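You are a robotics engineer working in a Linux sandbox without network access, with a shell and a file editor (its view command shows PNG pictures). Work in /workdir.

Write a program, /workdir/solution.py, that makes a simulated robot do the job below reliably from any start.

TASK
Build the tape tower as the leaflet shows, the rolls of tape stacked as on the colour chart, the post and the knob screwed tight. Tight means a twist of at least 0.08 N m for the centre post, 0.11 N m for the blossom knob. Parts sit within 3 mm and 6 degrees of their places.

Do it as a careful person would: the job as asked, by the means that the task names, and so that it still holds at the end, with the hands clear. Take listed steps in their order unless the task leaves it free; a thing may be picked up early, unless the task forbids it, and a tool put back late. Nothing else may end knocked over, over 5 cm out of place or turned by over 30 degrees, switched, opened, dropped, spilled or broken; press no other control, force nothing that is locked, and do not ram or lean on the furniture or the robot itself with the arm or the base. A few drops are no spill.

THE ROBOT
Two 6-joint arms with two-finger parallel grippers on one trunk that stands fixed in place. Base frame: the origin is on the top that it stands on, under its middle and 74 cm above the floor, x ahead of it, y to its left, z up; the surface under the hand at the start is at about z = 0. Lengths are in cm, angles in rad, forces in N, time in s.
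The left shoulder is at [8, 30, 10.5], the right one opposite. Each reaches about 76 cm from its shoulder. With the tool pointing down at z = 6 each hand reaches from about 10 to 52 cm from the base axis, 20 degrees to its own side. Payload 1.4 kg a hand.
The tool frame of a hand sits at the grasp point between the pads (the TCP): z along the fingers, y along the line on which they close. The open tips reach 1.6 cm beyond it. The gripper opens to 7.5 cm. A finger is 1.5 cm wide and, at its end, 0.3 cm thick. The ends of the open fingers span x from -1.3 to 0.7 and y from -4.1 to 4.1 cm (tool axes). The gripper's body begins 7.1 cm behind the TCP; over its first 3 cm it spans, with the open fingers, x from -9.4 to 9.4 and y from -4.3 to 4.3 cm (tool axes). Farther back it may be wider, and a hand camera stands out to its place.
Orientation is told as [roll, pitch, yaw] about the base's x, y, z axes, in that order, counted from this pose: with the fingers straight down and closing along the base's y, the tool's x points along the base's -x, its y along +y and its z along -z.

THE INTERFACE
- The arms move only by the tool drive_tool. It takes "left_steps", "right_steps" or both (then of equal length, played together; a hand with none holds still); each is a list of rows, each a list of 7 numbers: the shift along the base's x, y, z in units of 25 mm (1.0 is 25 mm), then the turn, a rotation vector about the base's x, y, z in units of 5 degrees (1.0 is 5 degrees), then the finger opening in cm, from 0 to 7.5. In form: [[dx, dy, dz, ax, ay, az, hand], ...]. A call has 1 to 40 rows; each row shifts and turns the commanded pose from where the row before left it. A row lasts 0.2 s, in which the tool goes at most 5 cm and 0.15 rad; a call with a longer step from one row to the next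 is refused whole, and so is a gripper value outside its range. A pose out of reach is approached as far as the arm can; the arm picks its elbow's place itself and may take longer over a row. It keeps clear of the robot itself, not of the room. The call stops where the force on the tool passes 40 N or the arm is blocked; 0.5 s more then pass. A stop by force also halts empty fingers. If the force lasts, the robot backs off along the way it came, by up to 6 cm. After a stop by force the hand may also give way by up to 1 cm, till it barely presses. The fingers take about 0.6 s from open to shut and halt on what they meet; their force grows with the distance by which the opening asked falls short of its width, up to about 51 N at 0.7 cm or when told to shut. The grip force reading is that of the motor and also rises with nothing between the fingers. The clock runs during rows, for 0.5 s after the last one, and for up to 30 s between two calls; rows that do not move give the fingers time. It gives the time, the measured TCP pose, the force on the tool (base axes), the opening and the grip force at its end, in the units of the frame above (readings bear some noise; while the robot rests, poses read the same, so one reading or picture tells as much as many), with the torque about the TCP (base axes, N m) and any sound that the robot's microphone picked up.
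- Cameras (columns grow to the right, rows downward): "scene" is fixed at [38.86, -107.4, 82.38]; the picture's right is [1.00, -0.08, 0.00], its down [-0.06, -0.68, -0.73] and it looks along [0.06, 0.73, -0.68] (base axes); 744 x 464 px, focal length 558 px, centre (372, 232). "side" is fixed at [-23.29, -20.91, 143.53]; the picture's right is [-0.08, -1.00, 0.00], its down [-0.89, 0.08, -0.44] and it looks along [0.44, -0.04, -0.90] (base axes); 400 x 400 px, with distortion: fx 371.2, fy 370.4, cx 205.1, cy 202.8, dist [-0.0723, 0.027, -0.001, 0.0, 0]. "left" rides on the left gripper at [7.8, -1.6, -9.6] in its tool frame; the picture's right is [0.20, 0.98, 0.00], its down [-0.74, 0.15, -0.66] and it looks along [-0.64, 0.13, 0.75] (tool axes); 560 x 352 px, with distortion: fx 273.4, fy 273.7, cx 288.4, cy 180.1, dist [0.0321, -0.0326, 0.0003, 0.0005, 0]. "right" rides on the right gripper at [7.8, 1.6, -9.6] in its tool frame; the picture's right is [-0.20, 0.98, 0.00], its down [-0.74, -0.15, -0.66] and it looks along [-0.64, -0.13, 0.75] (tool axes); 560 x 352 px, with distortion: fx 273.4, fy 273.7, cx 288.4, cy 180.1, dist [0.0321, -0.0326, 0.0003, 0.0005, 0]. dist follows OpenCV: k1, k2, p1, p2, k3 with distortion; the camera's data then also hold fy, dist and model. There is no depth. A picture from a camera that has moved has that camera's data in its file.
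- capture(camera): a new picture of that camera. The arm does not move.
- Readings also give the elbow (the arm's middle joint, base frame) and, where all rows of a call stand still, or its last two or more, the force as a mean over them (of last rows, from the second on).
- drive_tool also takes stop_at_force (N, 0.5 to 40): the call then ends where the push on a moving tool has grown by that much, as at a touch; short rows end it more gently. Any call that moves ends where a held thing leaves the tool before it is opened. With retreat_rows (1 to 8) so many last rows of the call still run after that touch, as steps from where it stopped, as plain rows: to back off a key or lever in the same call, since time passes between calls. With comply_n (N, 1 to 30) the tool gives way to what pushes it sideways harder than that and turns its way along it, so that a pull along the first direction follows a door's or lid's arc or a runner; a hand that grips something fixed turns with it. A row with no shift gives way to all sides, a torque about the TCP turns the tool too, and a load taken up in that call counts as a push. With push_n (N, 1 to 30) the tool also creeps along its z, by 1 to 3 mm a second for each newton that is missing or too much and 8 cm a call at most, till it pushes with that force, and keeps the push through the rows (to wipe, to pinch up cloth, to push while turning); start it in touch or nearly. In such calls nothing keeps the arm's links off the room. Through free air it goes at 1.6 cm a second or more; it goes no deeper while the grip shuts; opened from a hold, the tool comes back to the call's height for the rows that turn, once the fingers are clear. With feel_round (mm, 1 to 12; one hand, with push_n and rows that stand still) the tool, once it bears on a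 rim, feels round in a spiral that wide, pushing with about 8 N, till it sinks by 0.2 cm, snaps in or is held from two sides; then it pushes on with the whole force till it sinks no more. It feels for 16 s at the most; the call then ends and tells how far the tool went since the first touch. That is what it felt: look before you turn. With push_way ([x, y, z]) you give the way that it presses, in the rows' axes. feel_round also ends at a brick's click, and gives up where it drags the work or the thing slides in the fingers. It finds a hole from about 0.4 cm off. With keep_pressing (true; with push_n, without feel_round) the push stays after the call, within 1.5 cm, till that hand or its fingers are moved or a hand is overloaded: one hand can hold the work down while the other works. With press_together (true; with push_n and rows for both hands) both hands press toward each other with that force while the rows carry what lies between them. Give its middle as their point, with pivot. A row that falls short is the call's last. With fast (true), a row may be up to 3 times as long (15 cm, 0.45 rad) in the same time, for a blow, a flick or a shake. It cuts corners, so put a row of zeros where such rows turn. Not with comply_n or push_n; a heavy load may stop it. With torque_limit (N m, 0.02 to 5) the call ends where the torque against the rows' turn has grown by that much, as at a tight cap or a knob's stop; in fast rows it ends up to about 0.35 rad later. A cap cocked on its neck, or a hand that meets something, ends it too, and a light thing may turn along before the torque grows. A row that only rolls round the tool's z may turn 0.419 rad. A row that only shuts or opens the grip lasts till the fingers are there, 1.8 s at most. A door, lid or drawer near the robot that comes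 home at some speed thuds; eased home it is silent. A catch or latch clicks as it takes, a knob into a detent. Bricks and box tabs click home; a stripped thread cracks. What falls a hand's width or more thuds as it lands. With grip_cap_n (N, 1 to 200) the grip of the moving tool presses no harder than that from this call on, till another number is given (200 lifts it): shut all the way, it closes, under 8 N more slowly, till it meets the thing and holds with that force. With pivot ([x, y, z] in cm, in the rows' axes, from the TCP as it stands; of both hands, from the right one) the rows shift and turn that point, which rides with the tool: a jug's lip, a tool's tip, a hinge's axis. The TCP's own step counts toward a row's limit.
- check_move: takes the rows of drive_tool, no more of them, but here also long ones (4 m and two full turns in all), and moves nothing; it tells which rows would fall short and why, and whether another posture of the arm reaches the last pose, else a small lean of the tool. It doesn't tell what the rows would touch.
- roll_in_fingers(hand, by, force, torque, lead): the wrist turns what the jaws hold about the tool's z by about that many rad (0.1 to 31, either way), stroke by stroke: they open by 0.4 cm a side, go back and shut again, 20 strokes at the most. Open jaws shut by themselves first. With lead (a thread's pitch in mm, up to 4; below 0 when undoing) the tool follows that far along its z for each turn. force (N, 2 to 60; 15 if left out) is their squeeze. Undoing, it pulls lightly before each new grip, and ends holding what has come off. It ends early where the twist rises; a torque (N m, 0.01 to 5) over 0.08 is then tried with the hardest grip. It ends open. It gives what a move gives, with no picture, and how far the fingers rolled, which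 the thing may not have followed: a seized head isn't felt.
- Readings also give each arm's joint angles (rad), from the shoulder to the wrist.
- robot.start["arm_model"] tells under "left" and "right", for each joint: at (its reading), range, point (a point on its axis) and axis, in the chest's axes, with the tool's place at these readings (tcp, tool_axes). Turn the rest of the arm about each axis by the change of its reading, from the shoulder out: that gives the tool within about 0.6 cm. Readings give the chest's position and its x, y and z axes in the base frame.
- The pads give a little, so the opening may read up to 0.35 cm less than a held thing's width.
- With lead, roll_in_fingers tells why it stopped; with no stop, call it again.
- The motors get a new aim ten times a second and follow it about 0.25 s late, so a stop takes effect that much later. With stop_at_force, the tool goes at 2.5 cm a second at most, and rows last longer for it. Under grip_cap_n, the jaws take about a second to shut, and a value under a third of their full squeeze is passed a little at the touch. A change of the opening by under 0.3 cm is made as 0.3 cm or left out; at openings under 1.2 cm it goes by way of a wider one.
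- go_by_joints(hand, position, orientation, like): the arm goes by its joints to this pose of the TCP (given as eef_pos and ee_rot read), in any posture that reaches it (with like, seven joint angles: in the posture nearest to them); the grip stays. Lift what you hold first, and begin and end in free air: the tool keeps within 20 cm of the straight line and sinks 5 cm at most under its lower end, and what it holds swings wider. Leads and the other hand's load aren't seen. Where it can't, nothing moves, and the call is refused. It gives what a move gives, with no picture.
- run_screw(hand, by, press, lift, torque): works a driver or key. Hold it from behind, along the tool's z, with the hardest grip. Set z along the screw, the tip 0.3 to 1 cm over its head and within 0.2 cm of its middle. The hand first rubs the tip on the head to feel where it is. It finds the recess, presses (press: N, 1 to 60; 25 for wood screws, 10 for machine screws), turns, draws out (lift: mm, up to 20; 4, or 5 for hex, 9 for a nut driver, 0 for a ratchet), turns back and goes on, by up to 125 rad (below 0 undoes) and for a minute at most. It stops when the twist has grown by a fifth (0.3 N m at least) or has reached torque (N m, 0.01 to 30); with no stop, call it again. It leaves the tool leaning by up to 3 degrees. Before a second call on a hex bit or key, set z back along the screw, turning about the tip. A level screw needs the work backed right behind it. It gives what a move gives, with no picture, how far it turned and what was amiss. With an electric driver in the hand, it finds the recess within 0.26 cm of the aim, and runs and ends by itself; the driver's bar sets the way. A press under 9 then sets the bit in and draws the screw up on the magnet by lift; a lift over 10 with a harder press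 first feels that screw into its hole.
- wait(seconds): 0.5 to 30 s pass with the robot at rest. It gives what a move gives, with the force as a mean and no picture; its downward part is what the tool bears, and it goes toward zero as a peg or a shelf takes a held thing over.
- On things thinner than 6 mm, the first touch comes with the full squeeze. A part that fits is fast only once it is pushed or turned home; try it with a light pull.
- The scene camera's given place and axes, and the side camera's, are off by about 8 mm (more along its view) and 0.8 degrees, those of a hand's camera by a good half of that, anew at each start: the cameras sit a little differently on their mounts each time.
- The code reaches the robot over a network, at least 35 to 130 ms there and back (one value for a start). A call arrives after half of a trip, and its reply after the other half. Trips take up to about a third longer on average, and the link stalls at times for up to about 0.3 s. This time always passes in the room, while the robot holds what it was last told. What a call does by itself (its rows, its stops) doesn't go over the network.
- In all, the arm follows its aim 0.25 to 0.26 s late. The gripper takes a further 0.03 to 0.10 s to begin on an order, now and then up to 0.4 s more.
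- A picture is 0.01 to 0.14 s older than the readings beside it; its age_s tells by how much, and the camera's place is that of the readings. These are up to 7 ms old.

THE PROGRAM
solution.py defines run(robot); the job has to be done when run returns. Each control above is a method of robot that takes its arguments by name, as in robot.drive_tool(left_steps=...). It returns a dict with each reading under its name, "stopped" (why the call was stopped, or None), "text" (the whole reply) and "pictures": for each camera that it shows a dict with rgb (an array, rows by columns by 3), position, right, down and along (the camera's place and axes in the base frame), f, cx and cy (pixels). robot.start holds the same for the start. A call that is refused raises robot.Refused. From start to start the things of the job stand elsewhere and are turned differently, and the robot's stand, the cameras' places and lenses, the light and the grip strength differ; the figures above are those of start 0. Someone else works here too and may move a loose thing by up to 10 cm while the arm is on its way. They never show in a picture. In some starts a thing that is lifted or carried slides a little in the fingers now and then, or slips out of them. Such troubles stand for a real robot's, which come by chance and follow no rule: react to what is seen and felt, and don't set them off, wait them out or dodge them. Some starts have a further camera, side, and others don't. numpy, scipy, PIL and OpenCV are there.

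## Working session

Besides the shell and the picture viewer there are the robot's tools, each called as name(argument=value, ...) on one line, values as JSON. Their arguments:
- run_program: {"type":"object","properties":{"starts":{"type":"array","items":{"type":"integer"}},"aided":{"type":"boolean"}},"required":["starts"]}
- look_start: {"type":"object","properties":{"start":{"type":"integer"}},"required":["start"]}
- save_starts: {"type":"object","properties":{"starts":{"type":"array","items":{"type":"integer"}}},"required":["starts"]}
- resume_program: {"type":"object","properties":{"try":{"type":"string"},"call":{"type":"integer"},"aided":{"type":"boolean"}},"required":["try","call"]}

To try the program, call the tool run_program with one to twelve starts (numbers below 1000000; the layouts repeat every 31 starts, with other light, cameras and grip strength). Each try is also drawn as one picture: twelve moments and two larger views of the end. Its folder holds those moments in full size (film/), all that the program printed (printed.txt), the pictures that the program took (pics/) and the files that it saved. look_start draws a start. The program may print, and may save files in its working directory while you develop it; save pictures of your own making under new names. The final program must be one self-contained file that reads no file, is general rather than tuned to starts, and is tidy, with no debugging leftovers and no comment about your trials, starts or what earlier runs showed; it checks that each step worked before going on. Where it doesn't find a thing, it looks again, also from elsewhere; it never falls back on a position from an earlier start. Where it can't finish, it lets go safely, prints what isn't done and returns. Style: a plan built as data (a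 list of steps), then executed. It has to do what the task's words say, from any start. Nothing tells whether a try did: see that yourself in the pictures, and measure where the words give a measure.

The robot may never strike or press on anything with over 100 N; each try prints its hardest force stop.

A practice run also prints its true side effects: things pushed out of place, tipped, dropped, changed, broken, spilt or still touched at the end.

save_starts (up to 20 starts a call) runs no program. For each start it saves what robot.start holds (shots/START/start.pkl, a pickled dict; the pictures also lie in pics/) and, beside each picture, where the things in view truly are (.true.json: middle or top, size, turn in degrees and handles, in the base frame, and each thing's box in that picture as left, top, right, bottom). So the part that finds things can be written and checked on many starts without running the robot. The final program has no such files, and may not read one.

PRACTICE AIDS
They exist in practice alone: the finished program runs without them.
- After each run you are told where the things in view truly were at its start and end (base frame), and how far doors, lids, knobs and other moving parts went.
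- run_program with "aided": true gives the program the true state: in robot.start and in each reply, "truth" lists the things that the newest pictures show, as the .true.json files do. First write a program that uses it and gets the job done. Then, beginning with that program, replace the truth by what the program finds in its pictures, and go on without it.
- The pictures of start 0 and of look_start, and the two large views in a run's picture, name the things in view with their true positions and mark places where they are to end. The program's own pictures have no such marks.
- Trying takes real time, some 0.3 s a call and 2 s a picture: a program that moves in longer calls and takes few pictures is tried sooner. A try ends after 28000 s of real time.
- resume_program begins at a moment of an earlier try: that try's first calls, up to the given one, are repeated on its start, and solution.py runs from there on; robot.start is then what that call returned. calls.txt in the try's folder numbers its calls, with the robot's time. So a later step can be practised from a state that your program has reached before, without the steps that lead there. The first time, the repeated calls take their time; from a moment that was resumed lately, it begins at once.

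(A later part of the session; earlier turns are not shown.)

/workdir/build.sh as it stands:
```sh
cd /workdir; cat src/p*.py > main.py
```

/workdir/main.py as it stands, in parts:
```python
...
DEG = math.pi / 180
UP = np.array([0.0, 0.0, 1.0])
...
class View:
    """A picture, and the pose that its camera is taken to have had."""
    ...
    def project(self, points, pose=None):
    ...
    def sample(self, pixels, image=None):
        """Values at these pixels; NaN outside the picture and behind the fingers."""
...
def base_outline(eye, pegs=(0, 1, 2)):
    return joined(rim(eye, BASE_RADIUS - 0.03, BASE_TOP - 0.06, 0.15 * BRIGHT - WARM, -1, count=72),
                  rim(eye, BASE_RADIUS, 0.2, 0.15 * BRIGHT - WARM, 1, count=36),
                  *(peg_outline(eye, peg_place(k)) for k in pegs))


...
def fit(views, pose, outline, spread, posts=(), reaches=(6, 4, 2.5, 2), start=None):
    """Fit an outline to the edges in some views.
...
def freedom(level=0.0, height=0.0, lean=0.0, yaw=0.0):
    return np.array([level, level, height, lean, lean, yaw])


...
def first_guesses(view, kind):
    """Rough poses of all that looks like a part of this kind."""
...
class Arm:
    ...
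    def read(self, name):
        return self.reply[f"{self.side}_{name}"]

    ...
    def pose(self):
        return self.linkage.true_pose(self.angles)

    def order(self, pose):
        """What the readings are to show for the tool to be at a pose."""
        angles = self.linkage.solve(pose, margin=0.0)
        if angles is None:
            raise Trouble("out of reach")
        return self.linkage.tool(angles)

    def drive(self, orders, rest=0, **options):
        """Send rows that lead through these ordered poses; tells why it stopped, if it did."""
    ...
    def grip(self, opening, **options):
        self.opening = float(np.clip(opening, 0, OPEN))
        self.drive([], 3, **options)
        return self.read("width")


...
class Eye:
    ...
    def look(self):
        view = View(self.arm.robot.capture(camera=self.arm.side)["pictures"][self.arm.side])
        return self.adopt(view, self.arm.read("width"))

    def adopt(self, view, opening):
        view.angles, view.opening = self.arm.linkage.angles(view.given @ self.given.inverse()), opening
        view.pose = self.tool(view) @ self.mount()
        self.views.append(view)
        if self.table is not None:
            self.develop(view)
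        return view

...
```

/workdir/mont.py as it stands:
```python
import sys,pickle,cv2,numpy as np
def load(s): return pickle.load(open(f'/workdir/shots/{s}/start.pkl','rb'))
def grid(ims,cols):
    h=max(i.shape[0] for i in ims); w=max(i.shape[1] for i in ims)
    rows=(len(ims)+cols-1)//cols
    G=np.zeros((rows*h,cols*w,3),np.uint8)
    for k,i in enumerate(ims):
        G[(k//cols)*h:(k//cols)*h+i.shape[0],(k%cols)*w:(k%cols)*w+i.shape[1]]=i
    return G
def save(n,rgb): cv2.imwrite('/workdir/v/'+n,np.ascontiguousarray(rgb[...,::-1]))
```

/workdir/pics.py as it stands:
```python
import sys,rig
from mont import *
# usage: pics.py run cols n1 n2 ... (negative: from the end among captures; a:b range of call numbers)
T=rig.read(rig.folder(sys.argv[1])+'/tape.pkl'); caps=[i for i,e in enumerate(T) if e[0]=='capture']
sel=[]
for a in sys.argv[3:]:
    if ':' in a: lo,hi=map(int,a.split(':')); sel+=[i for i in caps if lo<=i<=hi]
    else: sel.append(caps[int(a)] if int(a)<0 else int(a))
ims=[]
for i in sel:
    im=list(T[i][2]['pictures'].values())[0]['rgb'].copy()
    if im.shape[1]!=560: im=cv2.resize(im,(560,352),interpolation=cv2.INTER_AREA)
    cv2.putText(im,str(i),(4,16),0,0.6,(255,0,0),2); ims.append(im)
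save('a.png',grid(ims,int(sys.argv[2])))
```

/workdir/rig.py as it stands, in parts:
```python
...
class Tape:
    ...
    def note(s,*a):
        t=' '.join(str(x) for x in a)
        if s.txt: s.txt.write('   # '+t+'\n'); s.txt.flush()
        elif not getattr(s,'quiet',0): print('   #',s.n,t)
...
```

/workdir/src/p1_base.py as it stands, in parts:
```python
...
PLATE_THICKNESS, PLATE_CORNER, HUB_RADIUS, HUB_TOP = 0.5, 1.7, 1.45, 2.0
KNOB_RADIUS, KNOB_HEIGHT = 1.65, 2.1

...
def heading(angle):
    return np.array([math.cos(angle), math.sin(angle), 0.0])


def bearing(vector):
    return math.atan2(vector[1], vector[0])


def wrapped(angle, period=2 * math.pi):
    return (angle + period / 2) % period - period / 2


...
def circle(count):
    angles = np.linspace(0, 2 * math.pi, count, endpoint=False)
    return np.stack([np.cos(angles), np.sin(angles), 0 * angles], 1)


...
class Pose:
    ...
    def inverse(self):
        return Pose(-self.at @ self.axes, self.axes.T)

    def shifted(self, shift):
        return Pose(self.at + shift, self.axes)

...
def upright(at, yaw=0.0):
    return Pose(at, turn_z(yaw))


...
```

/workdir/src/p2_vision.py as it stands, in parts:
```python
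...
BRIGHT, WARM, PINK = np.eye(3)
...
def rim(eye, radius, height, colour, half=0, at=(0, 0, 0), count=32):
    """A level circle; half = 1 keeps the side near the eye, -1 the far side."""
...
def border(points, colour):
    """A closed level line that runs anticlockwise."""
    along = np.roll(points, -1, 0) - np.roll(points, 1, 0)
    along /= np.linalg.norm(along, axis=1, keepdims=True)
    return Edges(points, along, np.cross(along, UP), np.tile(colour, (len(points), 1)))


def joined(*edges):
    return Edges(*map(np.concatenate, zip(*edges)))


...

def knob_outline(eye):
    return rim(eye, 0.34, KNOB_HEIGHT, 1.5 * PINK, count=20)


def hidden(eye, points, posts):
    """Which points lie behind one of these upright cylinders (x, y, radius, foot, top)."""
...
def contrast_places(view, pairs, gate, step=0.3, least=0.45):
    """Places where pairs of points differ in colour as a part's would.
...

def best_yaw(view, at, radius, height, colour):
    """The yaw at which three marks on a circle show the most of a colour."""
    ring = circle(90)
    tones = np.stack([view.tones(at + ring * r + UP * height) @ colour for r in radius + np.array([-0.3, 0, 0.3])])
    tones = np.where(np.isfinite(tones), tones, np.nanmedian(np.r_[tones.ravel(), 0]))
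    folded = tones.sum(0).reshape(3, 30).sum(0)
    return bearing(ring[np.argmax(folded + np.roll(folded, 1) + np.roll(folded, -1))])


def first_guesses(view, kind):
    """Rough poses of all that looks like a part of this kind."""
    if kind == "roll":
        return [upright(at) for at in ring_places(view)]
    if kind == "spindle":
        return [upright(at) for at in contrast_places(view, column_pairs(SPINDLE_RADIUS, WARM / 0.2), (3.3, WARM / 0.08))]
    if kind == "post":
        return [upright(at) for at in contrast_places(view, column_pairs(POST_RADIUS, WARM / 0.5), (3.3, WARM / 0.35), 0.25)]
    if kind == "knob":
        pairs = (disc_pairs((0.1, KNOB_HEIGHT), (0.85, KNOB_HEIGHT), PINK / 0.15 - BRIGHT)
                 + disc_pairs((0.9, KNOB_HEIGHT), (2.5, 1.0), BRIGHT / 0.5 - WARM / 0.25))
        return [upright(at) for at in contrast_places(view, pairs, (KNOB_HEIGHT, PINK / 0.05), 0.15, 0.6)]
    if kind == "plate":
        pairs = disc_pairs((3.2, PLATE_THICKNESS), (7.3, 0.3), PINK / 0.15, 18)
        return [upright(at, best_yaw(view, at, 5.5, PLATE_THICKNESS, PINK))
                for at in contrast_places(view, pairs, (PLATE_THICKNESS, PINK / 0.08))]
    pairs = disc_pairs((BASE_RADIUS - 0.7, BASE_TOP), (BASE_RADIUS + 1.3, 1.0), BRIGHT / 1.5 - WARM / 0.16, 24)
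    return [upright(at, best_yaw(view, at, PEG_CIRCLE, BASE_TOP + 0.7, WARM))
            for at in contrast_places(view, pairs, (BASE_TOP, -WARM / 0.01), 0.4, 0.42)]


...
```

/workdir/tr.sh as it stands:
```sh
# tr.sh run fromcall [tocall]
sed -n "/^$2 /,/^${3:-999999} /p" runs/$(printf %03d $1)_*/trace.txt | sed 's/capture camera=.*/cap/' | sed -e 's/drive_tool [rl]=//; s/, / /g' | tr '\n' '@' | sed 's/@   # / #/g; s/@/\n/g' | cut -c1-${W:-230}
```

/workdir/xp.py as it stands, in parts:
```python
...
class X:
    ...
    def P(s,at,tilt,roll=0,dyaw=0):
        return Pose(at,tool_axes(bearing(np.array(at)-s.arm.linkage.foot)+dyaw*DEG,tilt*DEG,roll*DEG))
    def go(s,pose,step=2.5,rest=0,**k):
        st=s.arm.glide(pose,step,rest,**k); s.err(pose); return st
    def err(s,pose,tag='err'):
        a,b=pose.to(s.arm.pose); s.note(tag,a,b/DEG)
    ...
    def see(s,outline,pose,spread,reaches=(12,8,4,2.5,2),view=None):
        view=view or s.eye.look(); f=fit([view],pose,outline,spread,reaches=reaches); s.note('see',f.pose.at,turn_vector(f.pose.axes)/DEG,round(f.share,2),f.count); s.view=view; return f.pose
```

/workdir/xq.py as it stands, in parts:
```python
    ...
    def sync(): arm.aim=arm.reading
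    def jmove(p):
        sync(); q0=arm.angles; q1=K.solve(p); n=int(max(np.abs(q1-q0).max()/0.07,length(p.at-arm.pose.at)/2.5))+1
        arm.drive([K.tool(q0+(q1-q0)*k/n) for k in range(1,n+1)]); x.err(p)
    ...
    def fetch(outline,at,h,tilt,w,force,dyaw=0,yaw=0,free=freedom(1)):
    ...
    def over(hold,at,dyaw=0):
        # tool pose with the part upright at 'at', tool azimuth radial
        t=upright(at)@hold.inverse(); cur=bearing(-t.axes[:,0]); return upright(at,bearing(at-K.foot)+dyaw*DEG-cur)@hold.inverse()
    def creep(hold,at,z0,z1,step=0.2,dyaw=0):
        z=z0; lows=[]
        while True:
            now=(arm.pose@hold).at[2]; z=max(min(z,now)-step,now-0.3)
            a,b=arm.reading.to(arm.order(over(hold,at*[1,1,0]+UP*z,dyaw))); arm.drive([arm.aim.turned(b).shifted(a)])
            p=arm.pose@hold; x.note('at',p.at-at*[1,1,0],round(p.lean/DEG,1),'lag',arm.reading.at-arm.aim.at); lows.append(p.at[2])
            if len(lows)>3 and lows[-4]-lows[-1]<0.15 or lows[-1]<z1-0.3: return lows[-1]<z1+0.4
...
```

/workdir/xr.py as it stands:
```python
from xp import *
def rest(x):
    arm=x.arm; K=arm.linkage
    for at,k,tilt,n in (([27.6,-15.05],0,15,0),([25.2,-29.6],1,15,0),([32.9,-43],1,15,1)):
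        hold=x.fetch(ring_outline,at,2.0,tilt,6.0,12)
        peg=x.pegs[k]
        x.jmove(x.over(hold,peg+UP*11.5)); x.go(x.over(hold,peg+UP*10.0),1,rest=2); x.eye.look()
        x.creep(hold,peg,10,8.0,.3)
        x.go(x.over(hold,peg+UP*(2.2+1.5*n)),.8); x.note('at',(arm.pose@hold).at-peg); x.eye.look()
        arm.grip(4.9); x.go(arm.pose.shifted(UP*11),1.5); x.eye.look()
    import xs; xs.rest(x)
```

```bash
cd /workdir; sh tr.sh 15 170 | sed 's/ d\[[^]]*\] r\[[^]]*\]//; s/-> t[0-9.]* \[[^]]*\]//; s/ T\[[^]]*\]//; s/lag.*//' | grep -e '#at' -e '#peg' -e '#off' -e grip_cap -e STOP -e hold| tr -s ' ' | sed 's/n1 w0.0 //'; python3 pics.py 15 4 -9 -8 -7 -6 -3 -2 -1 -13
```

```text
170 cap #see [ 46.34 -22.67 3.23] [-0.25 -0.47 4.15] 0.61 20 #off [ 0.25 -0.13 3.35]
172 F[-0.6 0.7 -0.1] w2.59/13.7 #at [ 0.07 -0.06 4.2 ] 0.3 
173 F[-0.2 -0.3 -0.2] w2.59/14.5 #at [-0.13 0.03 3.57] 0.8 
174 F[2.6 0.1 0.1] w2.59/14.3 #at [-0. 0.05 3.03] 0.2 
175 F[1.0 0.0 0.2] w2.59/14.3 #at [0.06 0.04 2.92] 0.1 
176 F[5.4 0.8 1.6] w2.59/13.7 #at [ 0.03 -0.02 2.45] 0.1 
177 F[1.4 -0.4 -0.7] w2.59/13.9 #at [0.02 0.06 2.27] 0.1 
178 F[1.6 0.2 0.1] w2.59/13.7 #at [0.01 0.03 2.15] 0.2 
179 F[-5.1 -1.8 -2.5] w2.59/14.0 #at [0. 0.04 1.89] 0.2 
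180 F[4.8 1.6 2.5] w2.59/14.3 #at [ 0.04 -0.08 1.88] 0.2 
181 F[2.4 0.8 4.0] w2.59/14.2 #at [ 0.01 -0.02 1.84] 0.4 
182 F[0.9 0.0 7.0] w2.59/13.8 #at [ 0.03 -0.06 1.81] 0.4 
193 n3 w0.0 grip_cap_n=25 F[-0.6 -0.1 0.4] w2.59/25.9
196 cap #see [ 55.08 -13.15 11.06] [-0.1 -0.75 0.06] 0.82 27 #hold [ 2.56 -0.12 4.37] [2.73 0.03 4.17] [-0.07 -0.57 -0. ]
199 cap #see [ 41.49 -21.29 -0.07] [ 0.12 0.14 105.97] 0.48 55 #see [ 40.31 -16.69 4.4 ] [-0.11 0.3 2.51] 0.52 17 #peg [ 40.17 -16.67 -0.07]
200 F[1.4 0.2 0.3] w2.59/26.3 #at [-0.13 -0.1 3.79] 0.4 
201 F[0.9 0.2 0.0] w2.59/25.9 #at [-0. 0.06 3.71] 0.1 
202 F[1.1 -0.2 0.1] w2.59/26.5 #at [0.09 0.06 3.5 ] 0.3 
203 F[1.1 0.9 2.0] w2.59/26.9 #at [0.1 0. 3.5] 0.3 
204 F[0.4 0.6 2.8] w2.59/26.5 #at [ 0.1 -0.04 3.5 ] 0.7 
205 F[-0.9 0.3 4.3] w2.59/26.7 #at [0.07 0.08 3.48] 0.7 
206 cap #see [ 40.45 -16.57 3.23] [-0.29 -0.73 2.75] 0.62 21 #off [0.31 0.04 3.35]
208 F[1.5 0.8 -0.3] w2.59/26.0 #at [ 0.05 -0. 3.44] 0.5 
209 F[1.2 -0.1 0.2] w2.59/26.2 #at [0.01 0.06 3.3 ] 0.5 
210 F[1.1 0.6 0.6] w2.59/26.6 #at [-0.03 0.01 3.25] 0.2 
211 F[-1.6 -0.9 1.3] w2.59/26.7 #at [0.13 0.07 3.24] 0.5 
212 F[-0.7 -0.6 1.2] w2.59/26.7 #at [0.11 0.07 3.23] 0.5 
213 cap #see [ 40.28 -16.48 3.27] [ 0.51 -0.43 3.1 ] 0.62 21 #off [0.12 0.23 3.35]
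215 F[0.1 -0.4 0.5] w2.59/26.1 #at [0.14 0.13 4.07] 0.4 
216 F[-4.1 -1.8 -1.6] w2.59/26.7 #at [-0.06 -0.15 3.55] 0.3 
217 F[0.4 -0.5 0.1] w2.59/26.2 #at [-0.01 -0.03 3.45] 0.4 
218 F[-0.5 0.5 0.9] w2.59/26.2 #at [0.06 0.01 3.09] 0.1 
219 F[0.2 0.5 0.3] w2.59/26.5 #at [ 0.05 -0.01 2.9 ] 0.2 
220 F[-0.2 0.4 1.3] w2.59/26.3 #at [0.07 0.04 2.72] 0.1 
221 F[1.4 0.9 0.2] w2.59/26.5 #at [ 0.02 -0.04 2.59] 0.1 
222 F[-0.3 0.1 -0.2] w2.59/26.4 #at [-0.02 0.03 2.38] 0.1 
223 F[-2.8 -0.2 -0.1] w2.59/26.4 #at [-0.02 0.04 2.02] 0.0 
224 F[-0.1 0.1 1.3] w2.59/25.8 #at [-0.02 -0.02 1.85] 0.1 
225 F[-1.1 0.0 1.4] w2.59/26.4 #at [-0.02 -0.04 1.85] 0.0 
226 F[-3.0 -2.3 2.7] w2.59/26.1 #at [-0.02 -0.02 1.83] 0.0 
227 F[-0.3 -0.8 5.8] w2.59/25.9 #at [-0.02 0.02 1.83] 0.1 
238 n3 w0.0 grip_cap_n=25 F[-0.1 0.3 0.3] w2.56/24.6
241 cap #see [37.07 -6.05 10.79] [-0.5 0.65 -0.13] 0.76 26 #hold [ 1.46 -0.05 4.97] [1.48 0.09 4.86] [-0.01 0.08 -0. ]
244 cap #see [ 41.46 -21.3 -0.04] [ 0.21 0.02 105.33] 0.36 34 #see [ 37.97 -24.8 4.73] [ 0.04 -0.35 -28.4 ] 0.76 26 #peg [ 38.08 -24.71 -0.04]
245 F[0.0 0.0 0.2] w2.56/24.7 #at [-0.06 -0.01 4.51] 0.4 
246 F[0.3 0.2 0.2] w2.56/25.0 #at [-0.15 -0.02 4.07] 0.3 
247 F[-0.9 0.5 -0.1] w2.56/25.2 #at [0.13 0.02 3.95] 0.2 
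248 F[-4.1 -0.6 -1.6] w2.56/24.9 #at [-0.01 0.09 3.54] 0.1 
249 F[1.4 0.2 0.0] w2.56/25.1 #at [-0.05 -0.02 3.4 ] 0.2 
250 F[-0.9 0.1 0.5] w2.56/24.6 #at [-0.01 0.07 3.39] 0.2 
251 F[-0.5 -0.3 0.2] w2.56/25.4 #at [-0.09 -0.04 2.98] 0.2 
252 F[0.5 -0.2 0.4] w2.56/24.7 #at [-0.02 -0. 2.83] 0.3 
253 F[-1.4 0.6 1.7] w2.56/24.7 #at [-0.01 -0.03 2.55] 0.3 
254 F[0.8 0.1 4.6] w2.56/25.1 #at [-0.02 -0.02 2.53] 0.3 
255 F[1.3 -1.2 6.2] w2.56/24.7 #at [-0.04 0.07 2.54] 0.2 
256 F[1.6 -0.8 6.6] w2.56/24.6 #at [-0.02 0.02 2.39] 0.5 
257 F[-3.8 -0.7 5.5] w2.56/24.7 #at [-0.04 -0.02 2.37] 0.2 
258 F[-3.0 -0.8 7.7] w2.56/25.3 #at [-0.04 -0. 2.36] 0.2 
259 F[-5.6 -2.8 8.8] w2.56/24.5 #at [-0.04 0.01 2.35] 0.2 
270 n3 w0.0 grip_cap_n=12 F[-0.9 0.0 1.3] w3.92/11.8
273 cap #see [ 25.25 -16.84 11.82] [ 2.52 -5.11 -0.07] 0.47 17 #hold [0.16 0.04 1.89] [-0. -0.01 1.61] [ 2.63 -5.44 0.01]
277 F[-0.2 -1.1 0.4] w3.92/11.4 #at [-0.07 0.01 9.83] 0.3 
278 F[-0.4 0.2 -0.1] w3.92/11.2 #at [-0.08 -0.09 9.73] 0.2 
279 F[-2.0 -0.3 -2.1] w3.92/11.4 #at [0.1 0.03 9.57] 0.3 
280 F[0.4 0.6 0.2] w3.92/11.8 #at [-0.04 0.02 9.21] 0.2 
281 F[-0.6 -0.9 0.3] w3.92/11.8 #at [ 0.02 -0.02 9.15] 0.3 
282 F[-0.9 -0.2 0.1] w3.92/11.7 #at [ 0.07 -0.09 8.85] 0.2 
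283 F[5.0 1.2 1.3] w3.92/11.8 #at [-0.01 0.01 8.28] 0.2 
284 F[1.5 0.1 -0.1] w3.92/11.7 #at [-0.06 -0.07 7.85] 0.2 
285 F[1.0 -0.4 -0.9] w3.98/14.4 #at [-0.02 0.05 7.5 ] 0.1 
286 n7 w0.0 F[2.5 2.1 0.7] w4.0/15.2 #err [-0.09 0.16 0.74] [ 0.16 -0.27 0.06] #at [-0.08 0.17 2.94]
296 n3 w0.0 grip_cap_n=12 F[0.5 0.2 0.1] w0.0/41.5
299 cap #see [ 22.23 -29.08 11.98] [-0.22 0.25 0.13] 0.09 3 #hold [ 0.58 -0.02 4.33] [0.31 0.31 4.27] [-0.26 0.16 0. ]
303 F[3.0 0.7 2.6] w0.0/40.5 #at [ 0.05 -0.04 9.78] 0.1 
304 F[2.0 0.6 0.5] w0.0/41.1 #at [0.06 0.01 9.45] 0.2 
305 F[3.5 0.9 1.8] w0.0/40.8 #at [-0.07 -0.09 9.07] 0.0 
306 F[1.3 0.4 0.3] w0.0/40.9 #at [-0.09 -0.07 8.83] 0.1 
307 F[-3.9 -2.1 -2.1] w0.0/40.8 #at [-0.02 0.03 8.62] 0.2 
308 F[1.8 1.2 1.6] w0.0/40.6 #at [ 0.16 -0.07 8.54] 0.3 
309 F[-2.5 -0.7 -0.8] w0.0/40.5 #at [-0.06 0.03 7.94] 0.1 
310 F[1.7 0.9 0.8] w0.0/40.8 #at [ 0.02 -0.1 7.8 ] 0.2 
311 F[0.1 -0.3 -0.1] w0.0/40.6 #at [-0. -0.02 7.46] 0.2 
312 n7 w0.0 F[-3.7 -0.8 20.8] w0.0/40.7 #err [ 0.9 -0.14 3.55] [-0.05 -4.65 -0.43] #at [ 1.24 -0.15 5.82]
322 n3 w0.0 grip_cap_n=12 F[-0.7 0.4 0.6] w3.91/10.5
325 cap #see [ 30.4 -41.71 11.84] [-2.34 -2.83 0.11] 0.21 7 #hold [ 0.49 -0.17 1.99] [ 0.39 -0.15 1.85] [-2.4 -3. 0. ]
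329 F[1.8 0.5 0.6] w3.91/11.2 #at [0.02 0.01 9.81] 0.0 
330 F[0.9 -0.6 0.1] w3.91/11.2 #at [ 0. -0. 9.59] 0.0 
331 F[1.5 0.1 0.3] w3.91/11.0 #at [-0.02 0.04 9.28] 0.2 
332 F[1.5 -0.5 0.6] w3.91/11.0 #at [-0.05 -0.04 8.95] 0.2 
333 F[-3.9 -0.9 -1.3] w3.91/11.1 #at [0.02 0.08 8.69] 0.0 
334 F[-0.6 -0.7 0.4] w3.91/10.6 #at [ 0.08 -0.1 8.41] 0.4 
335 F[0.6 0.4 0.4] w3.91/11.2 #at [ 0.06 -0. 8.25] 0.2 
336 F[-2.9 -0.6 -0.4] w3.91/10.9 #at [-0.08 0.07 7.89] 0.1 
337 F[0.9 -0.3 1.5] w3.91/10.8 #at [0.04 0.1 7.81] 0.2 
338 F[-0.4 0.0 -0.4] w3.94/13.3 #at [ 0.01 -0.01 7.54] 0.1 
339 n5 w0.0 F[-2.5 -0.7 11.2] w3.98/15.0 #err [-0.27 0.15 1.99] [ 0.56 -0.62 0.53] #at [-0.25 0.16 5.69]
```

View /workdir/v/a.png

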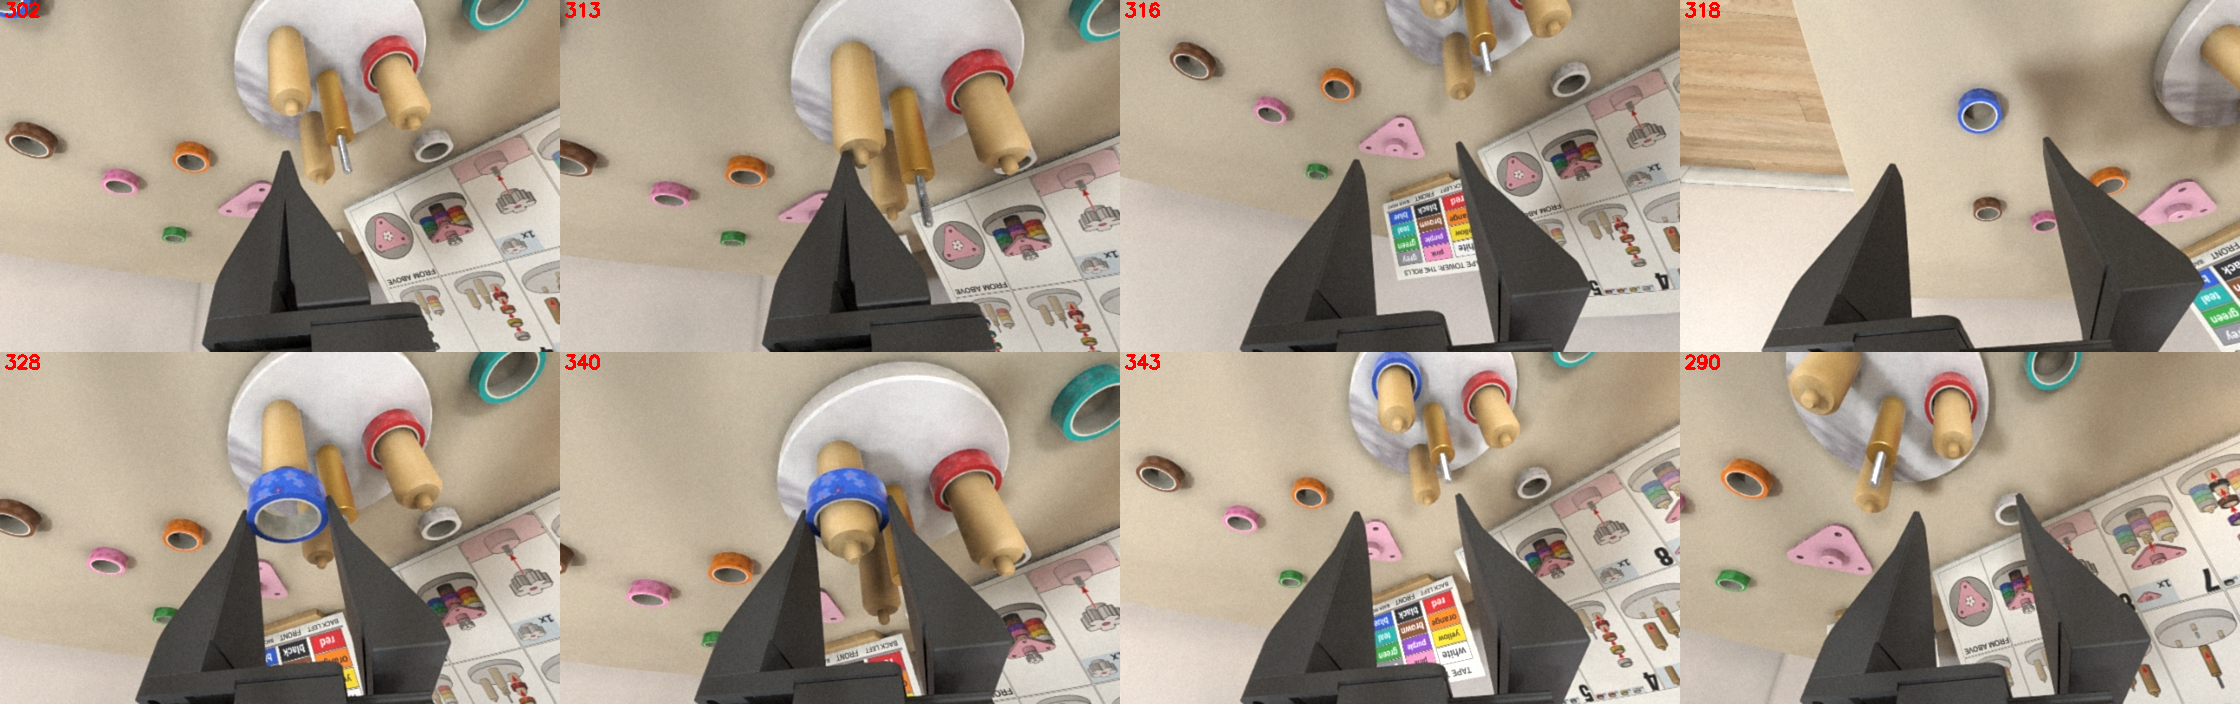

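```bash
cd /workdir && W=420 sh tr.sh 15 291 296; cat > xs.py <<'EOF'
from xp import *
def rest(x):
    arm=x.arm; K=arm.linkage
    hold=x.fetch(plate_outline,[65.0,-30.5],2.3,35,5.5,25,yaw=x.pyaw,free=freedom(1,0,0,.2))
    b=x.base; cur=x.over(hold,b.at+UP*13)@hold; d=wrapped(b.yaw-cur.yaw,120*DEG)/DEG; x.note('dyaw',d)
    x.jmove(x.over(hold,b.at+UP*13.5,d)); x.go(x.over(hold,b.at+UP*12.6,d),1,rest=2)
    v=x.eye.look(); bb=x.see(lambda e:base_outline(e,()),b,freedom(.2,.1,.005,0),view=v,reaches=(4,2.5,2)); q=x.see(plate_outline,arm.pose@hold,freedom(.2,.2,.03,.03),view=v,reaches=(6,4,2.5,2)); x.note('hold',hold.at,(arm.pose.inverse()@q).at)
    hold=arm.pose.inverse()@q; cur=x.over(hold,b.at+UP*13)@hold; d=wrapped(b.yaw-cur.yaw,120*DEG)/DEG
    x.creep(hold,bb.at,12.6,8.7,.25,d); x.eye.look()
    x.hold,x.d,x.bb=hold,d,bb
    import xt; xt.rest(x)
EOF
echo "def rest(x): pass" > xt.py
python3 - <<'EOF'
s=open('xr.py').read()
s=s.replace("    import xs","""    v=x.view; x.pyaw=first_guesses(x.eye.views[-5],'plate')[0].yaw if 0 else 0
    x.jmove(x.P([50,-30,16],25)); v=x.eye.look(); x.pyaw=first_guesses(v,'plate')[0].yaw
    import xs""")
open('xr.py','w').write(s)
EOF
echo '[15,343]' > resume.json
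```

```text
291 n14 d[-20.75 -13.55 -1.87] r[-1.8 -0.5 -20.5] w7.5 -> t431.0 [19.5 -30.52 14.28] F[1.6 0.8 2.0] T[-0.02 0.03 0.0] w7.51/0.1 #err [ 0.12 -0.1  -0.04] [-0.09  0.12 -0.09]
292 cap #see [ 25.2  -29.62   0.  ] [-0. -0.  0.] 0.93 37
293 n7 d[4.81 0.19 -7.18] r[0.2 -5.2 0.0] w6.0 -> t433.0 [24.27 -30.17 7.04] F[-2.6 -1.9 -0.8] T[0.03 0.08 0.06] w5.99/0.0 #err [-0.04  0.16 -0.06] [-0.11 -0.    0.07]
294 cap #see [ 25.2  -29.56   0.  ] [-0. -0. -0.] 0.5 20
295 n7 d[1.01 0.08 -4.89] r[0.0 -0.0 0.2] w6.0 -> t434.2 [24.84 -30.23 4.66] F[-0.4 -0.8 1.1] T[0.03 -0.01 -0.01] w5.99/0.1 | right hand out of reach approached as far as the arm can: row 3 (row 3: the arm would meet the robot's body; short by 0.4 cm and 0.0 rad) #err [-0.49  0.02  2.43] [ 0.01  0.01 -0.19]
296 n3 d[0.0 0.0 0.0] r[0.0 0.0 0.0] w0.0 grip_cap_n=12 -> t439.0 [24.77 -30.24 4.56] F[0.5 0.2 0.1] T[0.01 -0.01 -0.02] w0.0/41.5
```

resume_program(try="015_start13", call=343)

```text
start 13: the program ran to its end; ended at 520 s after 32 calls; force stops 0; side effects: tower plate is still touched; picture: runs/016_start13/film.png
truly, at the start (base frame, cm): wooden spindle middle [54.6, -25.4, 3.8], turned -140.0 degrees; wooden spindle middle [58.5, -13.0, 3.8], turned -71.0 degrees; wooden spindle middle [39.9, -4.8, 3.8], turned 70.0 degrees; red tape roll middle [28.0, -15.5, 0.8], turned -92.0 degrees; orange tape roll middle [52.0, -37.2, 0.8], turned 137.0 degrees; yellow tape roll middle [25.5, -30.1, 0.8], turned -87.0 degrees; white tape roll middle [53.2, -8.3, 0.8], turned 108.0 degrees; blue tape roll middle [33.1, -43.6, 0.8], turned 55.0 degrees; teal tape roll middle [36.6, -9.9, 0.8], turned -119.0 degrees; green tape roll middle [73.3, -47.5, 0.8], turned -39.0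 degrees; grey tape roll middle [18.5, -11.0, 0.8], turned 84.0 degrees; black tape roll middle [29.6, 8.4, 0.8], turned -7.0 degrees; brown tape roll middle [47.4, -52.5, 0.8], turned 86.0 degrees; purple tape roll middle [17.3, -21.6, 0.8], turned 38.0 degrees; pink tape roll middle [55.9, -47.7, 0.8], turned 153.0 degrees; pink top plate middle [65.9, -30.4, 1.0], turned 133.0 degrees
truly, at the end (base frame, cm): wooden spindle middle [46.3, -23.1, 5.8], turned -135.0 degrees; wooden spindle middle [40.4, -17.3, 5.8], turned -70.0 degrees; wooden spindle middle [38.3, -25.3, 5.8], turned 51.0 degrees; red tape roll middle [40.3, -17.4, 2.8], turned -105.0 degrees; orange tape roll middle [52.0, -37.2, 0.8], turned 137.0 degrees; yellow tape roll middle [25.5, -30.1, 0.8], turned -87.0 degrees; white tape roll middle [53.2, -8.3, 0.8], turned 108.0 degrees; blue tape roll middle [38.3, -25.2, 2.8], turned 90.0 degrees; teal tape roll middle [36.6, -9.9, 0.8], turned -119.0 degrees; green tape roll middle [73.3, -47.5, 0.8], turned -39.0 degrees; grey tape roll middle [18.5, -11.0, 0.8], turned 84.0 degrees; black tape roll middle [29.6, 8.4, 0.8], turned -7.0 degrees; brown tape roll middle [47.4, -52.5, 0.8], turned 86.0 degrees; purple tape roll middle [17.3, -21.6, 0.8], turned 38.0 degrees; pink tape roll middle [55.9, -47.7, 0.8], turned 153.0 degrees; pink top plate middle [41.4, -20.7, 9.7], turned -165.0 degrees
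```

```bash
cd /workdir; sh tr.sh 16 344 | sed 's/ d\[[^]]*\] r\[[^]]*\]//; s/-> t[0-9.]* \[[^]]*\]//; s/ T\[[^]]*\]//; s/lag.*//' | tr -s ' ' | sed 's/n1 w0.0 //'; python3 pics.py 16 3 344:999
```

```text
344 n6 w4.9 F[-7.0 0.2 -3.4] w4.88/0.0 #err [-0.15 -0.16 0.04] [-0.18 0.28 0.13]
345 cap
346 n8 w7.5 F[-9.6 1.4 -3.4] w7.47/0.0 #err [0.08 0.16 0.13] [ 0.02 -0.4 -0.18]
347 cap #see [ 64.67 -30.54 -0. ] [-0. -0. 43.34] 0.78 58
348 n7 w5.5 F[3.7 1.3 1.5] w5.67/0.0 #err [ 0.16 0.12 -0.18] [-0.05 0.34 -0.2 ]
349 cap #see [ 64.76 -30.51 -0. ] [-0. -0. 43.54] 0.67 63
350 n7 w5.5 F[-2.6 0.7 0.3] w5.67/0.0 #err [ 0.1 0. -0.03] [-0.06 0.48 -0.24]
351 n3 w0.0 grip_cap_n=25 F[-1.9 -0.6 -0.5] w2.9/25.2
352 n3 w0.0 F[-1.9 0.5 -1.0] w2.9/25.8 #err [ 0.11 -0.04 -0.35] [-0.05 0.3 0.16]
353 n5 w0.0 F[-6.9 0.1 -3.0] w2.9/25.4 #err [ 0.12 0.18 -0.31] [-0.07 0.55 0.34]
354 cap #see [ 61.76 -30.36 11.91] [-0.25 -0.11 43.49] 0.72 68 #hold [ 1.4 -0. 1.7] [ 1.27 -0.06 1.65] [-0.16 -0.44 -0.22] #dyaw 47.99048689932758
355 n16 w0.0 F[0.3 0.0 -0.2] w2.9/25.8 #err [ 0.24 -0.4 -0.19] [ 0.22 0.57 -0.88]
356 n3 w0.0 F[1.7 -0.8 0.8] w2.9/25.9 #err [ 0.09 -0.35 -0.14] [ 0.1 0.72 -0.59]
357 cap #see [ 41.4 -21.22 -0.05] [ 0.37 0.3 105.43] 0.26 8 #see [ 41.49 -21.68 12.38] [ 0.8 0.51 104.89] 0.54 51 #hold [ 1.27 -0.06 1.65] [1.31 0.01 1.65]
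358 F[1.6 0.2 0.1] w2.9/25.6 #at [ 0.03 0.12 12.12] 0.2 
359 F[2.3 -0.5 1.5] w2.9/25.5 #at [-0.08 0.04 11.88] 0.1 
360 F[0.5 0.1 0.9] w2.9/26.2 #at [-0.04 0.04 11.75] 0.1 
361 F[0.0 -0.2 -0.7] w2.9/25.6 #at [ 0.02 -0.04 11.44] 0.1 
362 F[0.4 0.2 0.8] w2.9/25.5 #at [ 0.02 -0.04 11.17] 0.1 
363 F[-1.2 -0.4 -1.1] w2.9/25.4 #at [-0.02 0.02 11.08] 0.2 
364 F[1.0 -0.5 0.3] w2.9/26.1 #at [-0.05 -0.05 10.77] 0.1 
365 F[0.4 0.1 -0.1] w2.9/25.9 #at [-0. -0.03 10.33] 0.1 
366 F[-2.7 -0.5 -1.5] w2.9/25.6 #at [-0.03 -0.07 10.12] 0.1 
367 F[-1.8 0.0 0.5] w2.9/25.4 #at [-0.01 -0.02 10.08] 0.0 
368 F[0.3 -0.1 1.2] w2.9/25.6 #at [ 0.04 -0.04 9.71] 0.0 
369 F[4.2 -0.8 -0.6] w2.9/25.0 #at [0.01 0.05 9.29] 0.1 
370 F[0.4 -0.6 2.2] w2.9/26.2 #at [0.03 0.04 9.13] 0.0 
371 F[0.6 -0.8 -0.7] w2.9/26.1 #at [-0. -0.04 8.8 ] 0.2 
372 F[-0.9 -0.4 -0.2] w2.9/25.8 #at [-0.02 0. 8.69] 0.1 
373 F[-3.0 -1.2 1.5] w2.9/25.6 #at [-0. 0.07 8.66] 0.6 
374 F[-3.7 -1.0 1.2] w2.9/25.7 #at [-0.01 0.06 8.65] 0.6 
375 cap
```

View /workdir/v/a.png

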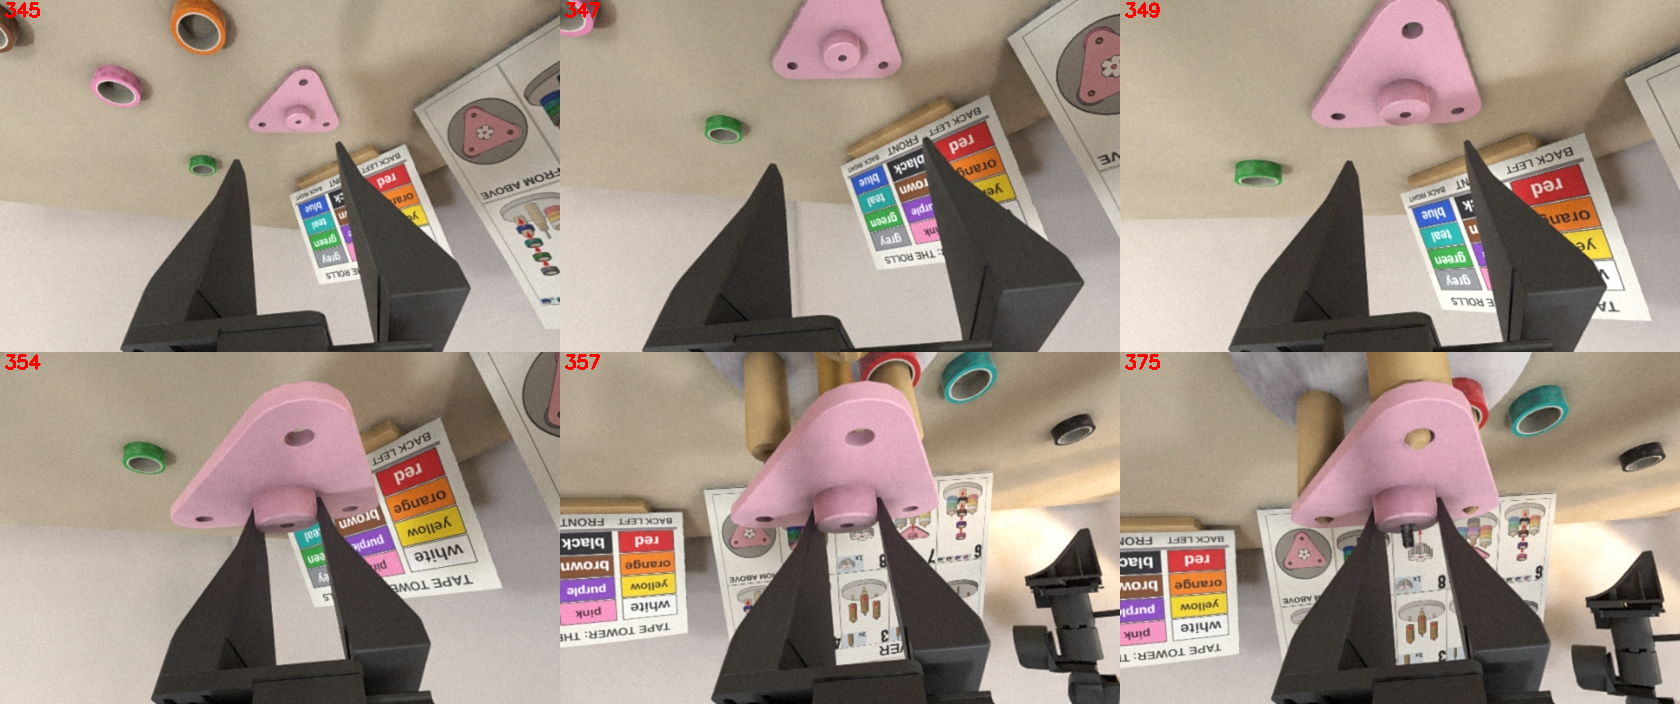

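```bash
cd /workdir
cat > t4.py <<'EOF'
from xp import *
from mont import *
tp=rig.Tape(None,14); x=X(tp)
C=pickle.load(open('cal13.pkl','rb')); VS=[x.eye.adopt(View(C[i][0]),7.5) for i in (33,34,35,36,37)]
f=fit(VS,upright([8.3,-7.35,0]),knob_outline,freedom(1,.3)); print(f.pose.at,f.share)
ims=[]
for v,i in zip(VS,(33,34,35,36,37)):
    c=v.project(f.pose.at+UP*1.2).astype(int); ims.append(cv2.resize(C[i][0]['rgb'][max(c[1]-55,0):c[1]+55,c[0]-55:c[0]+55],None,fx=3.3,fy=3.3,interpolation=cv2.INTER_CUBIC))
for v,i in zip(VS,(33,34,35,36,37)):
    g=np.stack(np.meshgrid(np.linspace(-2,2,361),np.linspace(2,-2,361)),-1); P=np.concatenate([g,np.full((361,361,1),2.1)],-1)+f.pose.at
    im=np.nan_to_num(v.sample(v.project(P),C[i][0]['rgb'].astype(np.float32))).astype(np.uint8).copy()
    for r in (.5,1,1.5,1.65): cv2.circle(im,(180,180),int(r*90),(0,120,255),1)
    ims.append(im)
save('a.png',grid(ims,5))
EOF
python3 t4.py
```

```text
[ 8.24 -7.29 -0.12] 0.7
```

View /workdir/v/a.png

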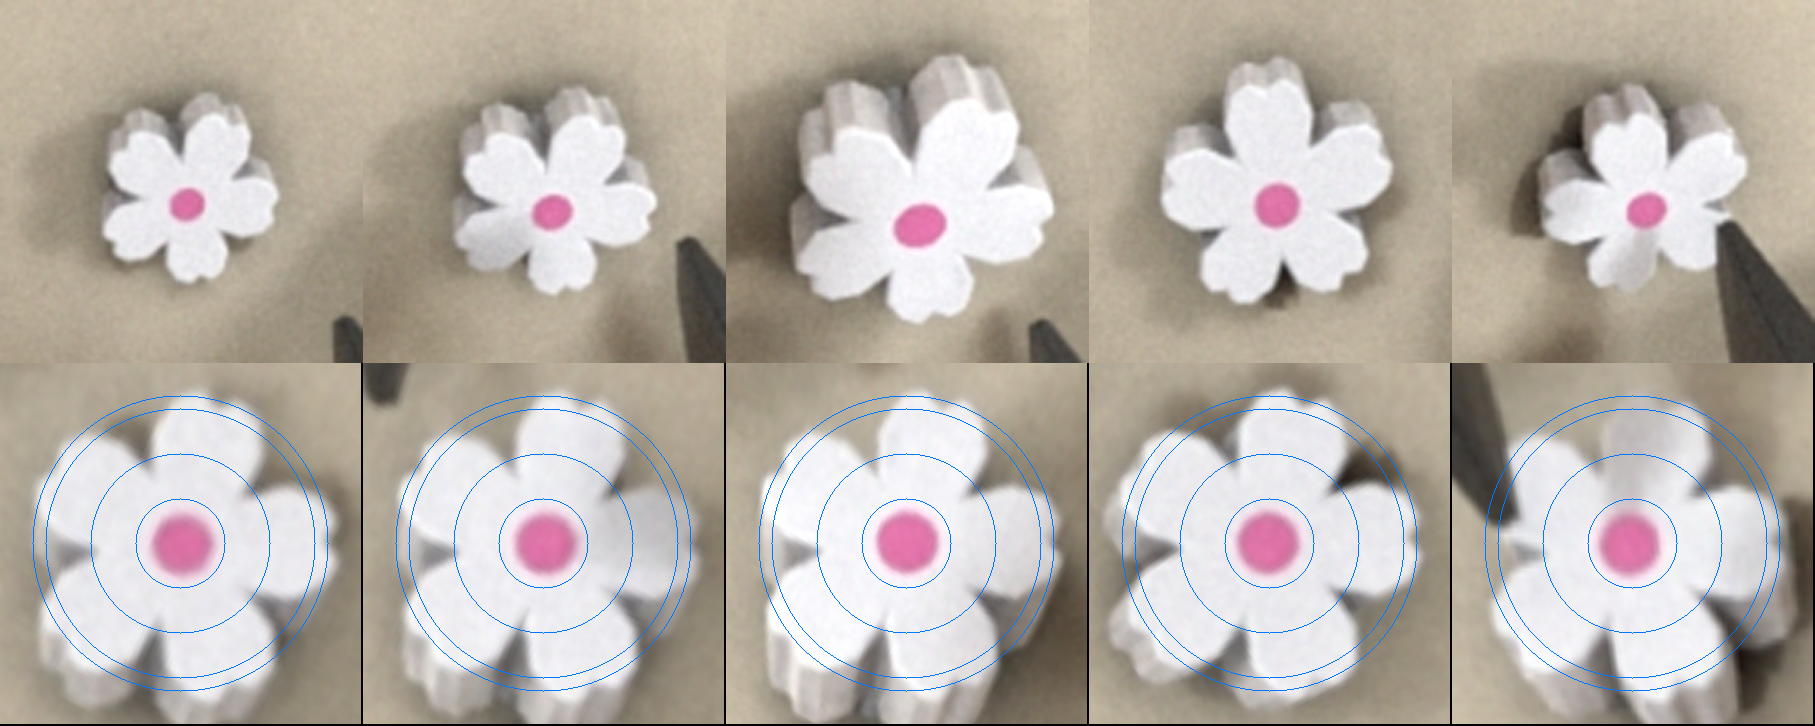

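```bash
cd /workdir && python3 - <<'EOF'
s=open('src/p2_vision.py').read()
s=s.replace('''def knob_outline(eye):
    return rim(eye, 0.34, KNOB_HEIGHT, 1.5 * PINK, count=20)
''','''def knob_outline(eye):
    petal = [(-32, 1.07), (-27, 1.3), (-20, 1.52), (-10, 1.66), (0, 1.58), (10, 1.66), (20, 1.52), (27, 1.3), (32, 1.07)]
    line = np.array([r * heading((72 * k + a) * DEG) + UP * KNOB_HEIGHT for k in range(5) for a, r in petal])
    return joined(rim(eye, 0.33, KNOB_HEIGHT, 1.5 * PINK, count=20), border(line, 0.6 * BRIGHT - 0.6 * WARM))
''')
s=s.replace('''def best_yaw(view, at, radius, height, colour):
    """The yaw at which three marks on a circle show the most of a colour."""
    ring = circle(90)
    tones = np.stack([view.tones(at + ring * r + UP * height) @ colour for r in radius + np.array([-0.3, 0, 0.3])])
    tones = np.where(np.isfinite(tones), tones, np.nanmedian(np.r_[tones.ravel(), 0]))
    folded = tones.sum(0).reshape(3, 30).sum(0)
    return bearing(ring[np.argmax(folded + np.roll(folded, 1) + np.roll(folded, -1))])
''','''def best_yaw(view, at, radius, height, colour, count=3):
    """The yaw at which so many marks on a circle show the most of a colour."""
    ring = circle(30 * count)
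    tones = np.stack([view.tones(at + ring * radius * share + UP * height) @ colour for share in (0.94, 1, 1.06)])
    tones = np.where(np.isfinite(tones), tones, np.nanmedian(np.r_[tones.ravel(), 0]))
    folded = tones.sum(0).reshape(count, 30).sum(0)
    return bearing(ring[np.argmax(sum(np.roll(folded, k) * (6 - abs(k)) for k in range(-5, 6)))])


def knob_yaw(view, at):
    return wrapped(best_yaw(view, at, 1.2, KNOB_HEIGHT, WARM - BRIGHT, 5) + 36 * DEG, 72 * DEG)
''')
s=s.replace("return [upright(at) for at in contrast_places(view, pairs, (KNOB_HEIGHT, PINK / 0.05), 0.15, 0.6)]","return [upright(at, knob_yaw(view, at))\n                for at in contrast_places(view, pairs, (KNOB_HEIGHT, PINK / 0.05), 0.15, 0.6)]")
open('src/p2_vision.py','w').write(s)
EOF
sed -i 's/KNOB_RADIUS, KNOB_HEIGHT = 1.65, 2.1/KNOB_RADIUS, KNOB_HEIGHT = 1.68, 2.05/' src/p1_base.py; sh build.sh
cat > xt.py <<'EOF'
from xp import *
def rest(x):
    arm=x.arm; K=arm.linkage; b=x.bb
    arm.drive([arm.aim.shifted(UP*.5)]); arm.grip(4.5); x.go(arm.pose.shifted(UP*5),1.5)
    x.jmove(x.P([20,-16,16],5)); v=x.eye.look(); x.jmove(x.P([10,-11,13],3)); v=x.eye.look(); g=first_guesses(v,'knob')[0]
    hold=x.fetch(knob_outline,g.at[:2],2.1,8,5.5,20,yaw=g.yaw,free=freedom(1,0,0,.3))
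    x.jmove(x.over(hold,np.array([25,-18,13.5]))); x.jmove(x.over(hold,b.at+UP*13)); x.go(x.over(hold,b.at+UP*12.5),1,rest=2)
    v=x.eye.look(); pl=x.see(plate_outline,upright(b.at+UP*8.7,b.yaw),freedom(.2,.1,.005,0.02),view=v,reaches=(4,2.5,2)); q=x.see(knob_outline,arm.pose@hold,freedom(.2,.1,.03,.1),view=v,reaches=(6,4,2.5,2)); x.note('hold',hold.at,(arm.pose.inverse()@q).at)
    hold=arm.pose.inverse()@q
    x.creep(hold,pl.at,12.5,10.7,.2); x.eye.look()
    arm.drive([arm.aim.shifted(UP*.4)])
    c=np.r_[pl.at[:2],(arm.pose@hold).at[2]]
    def at(a): return x.over(hold,c,-a)
    def stroke(a,b,**k):
        n=int(abs(b-a)/7)+1; arm.drive([arm.order(at(r)) for r in np.linspace(a,b,n+1)[1:]],**k); x.err(at(b))
    def meas():
        v=x.eye.look(); p=fit([v],pl,plate_outline,freedom(.3,.1,.005,0.1),reaches=(10,6,4,2.5,2)); k=fit([v],upright(p.pose.at+UP*2.2,knob_yaw(v,p.pose.at+UP*2.2)),knob_outline,freedom(.05,.3,.01,.3),reaches=(8,6,4,2.5,2))
        x.note('plate',p.pose.at,round(p.pose.yaw/DEG,1),round(p.share,2),'knob',k.pose.at-p.pose.at,round(k.pose.yaw/DEG%72,1),round(k.share,2))
    x.stroke,x.meas=stroke,meas
    stroke(0,95)
    for k in range(5):
        arm.grip(4.6); meas(); x.sync(); stroke(95,-95); meas(); arm.grip(0,grip_cap_n=12)
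        for r in (-95,0): stroke(r,r+95)
    import xu; xu.rest(x)
EOF
echo "def rest(x): pass" > xu.py
echo '[16,375]' > resume.json
```

```text
(no output)
```

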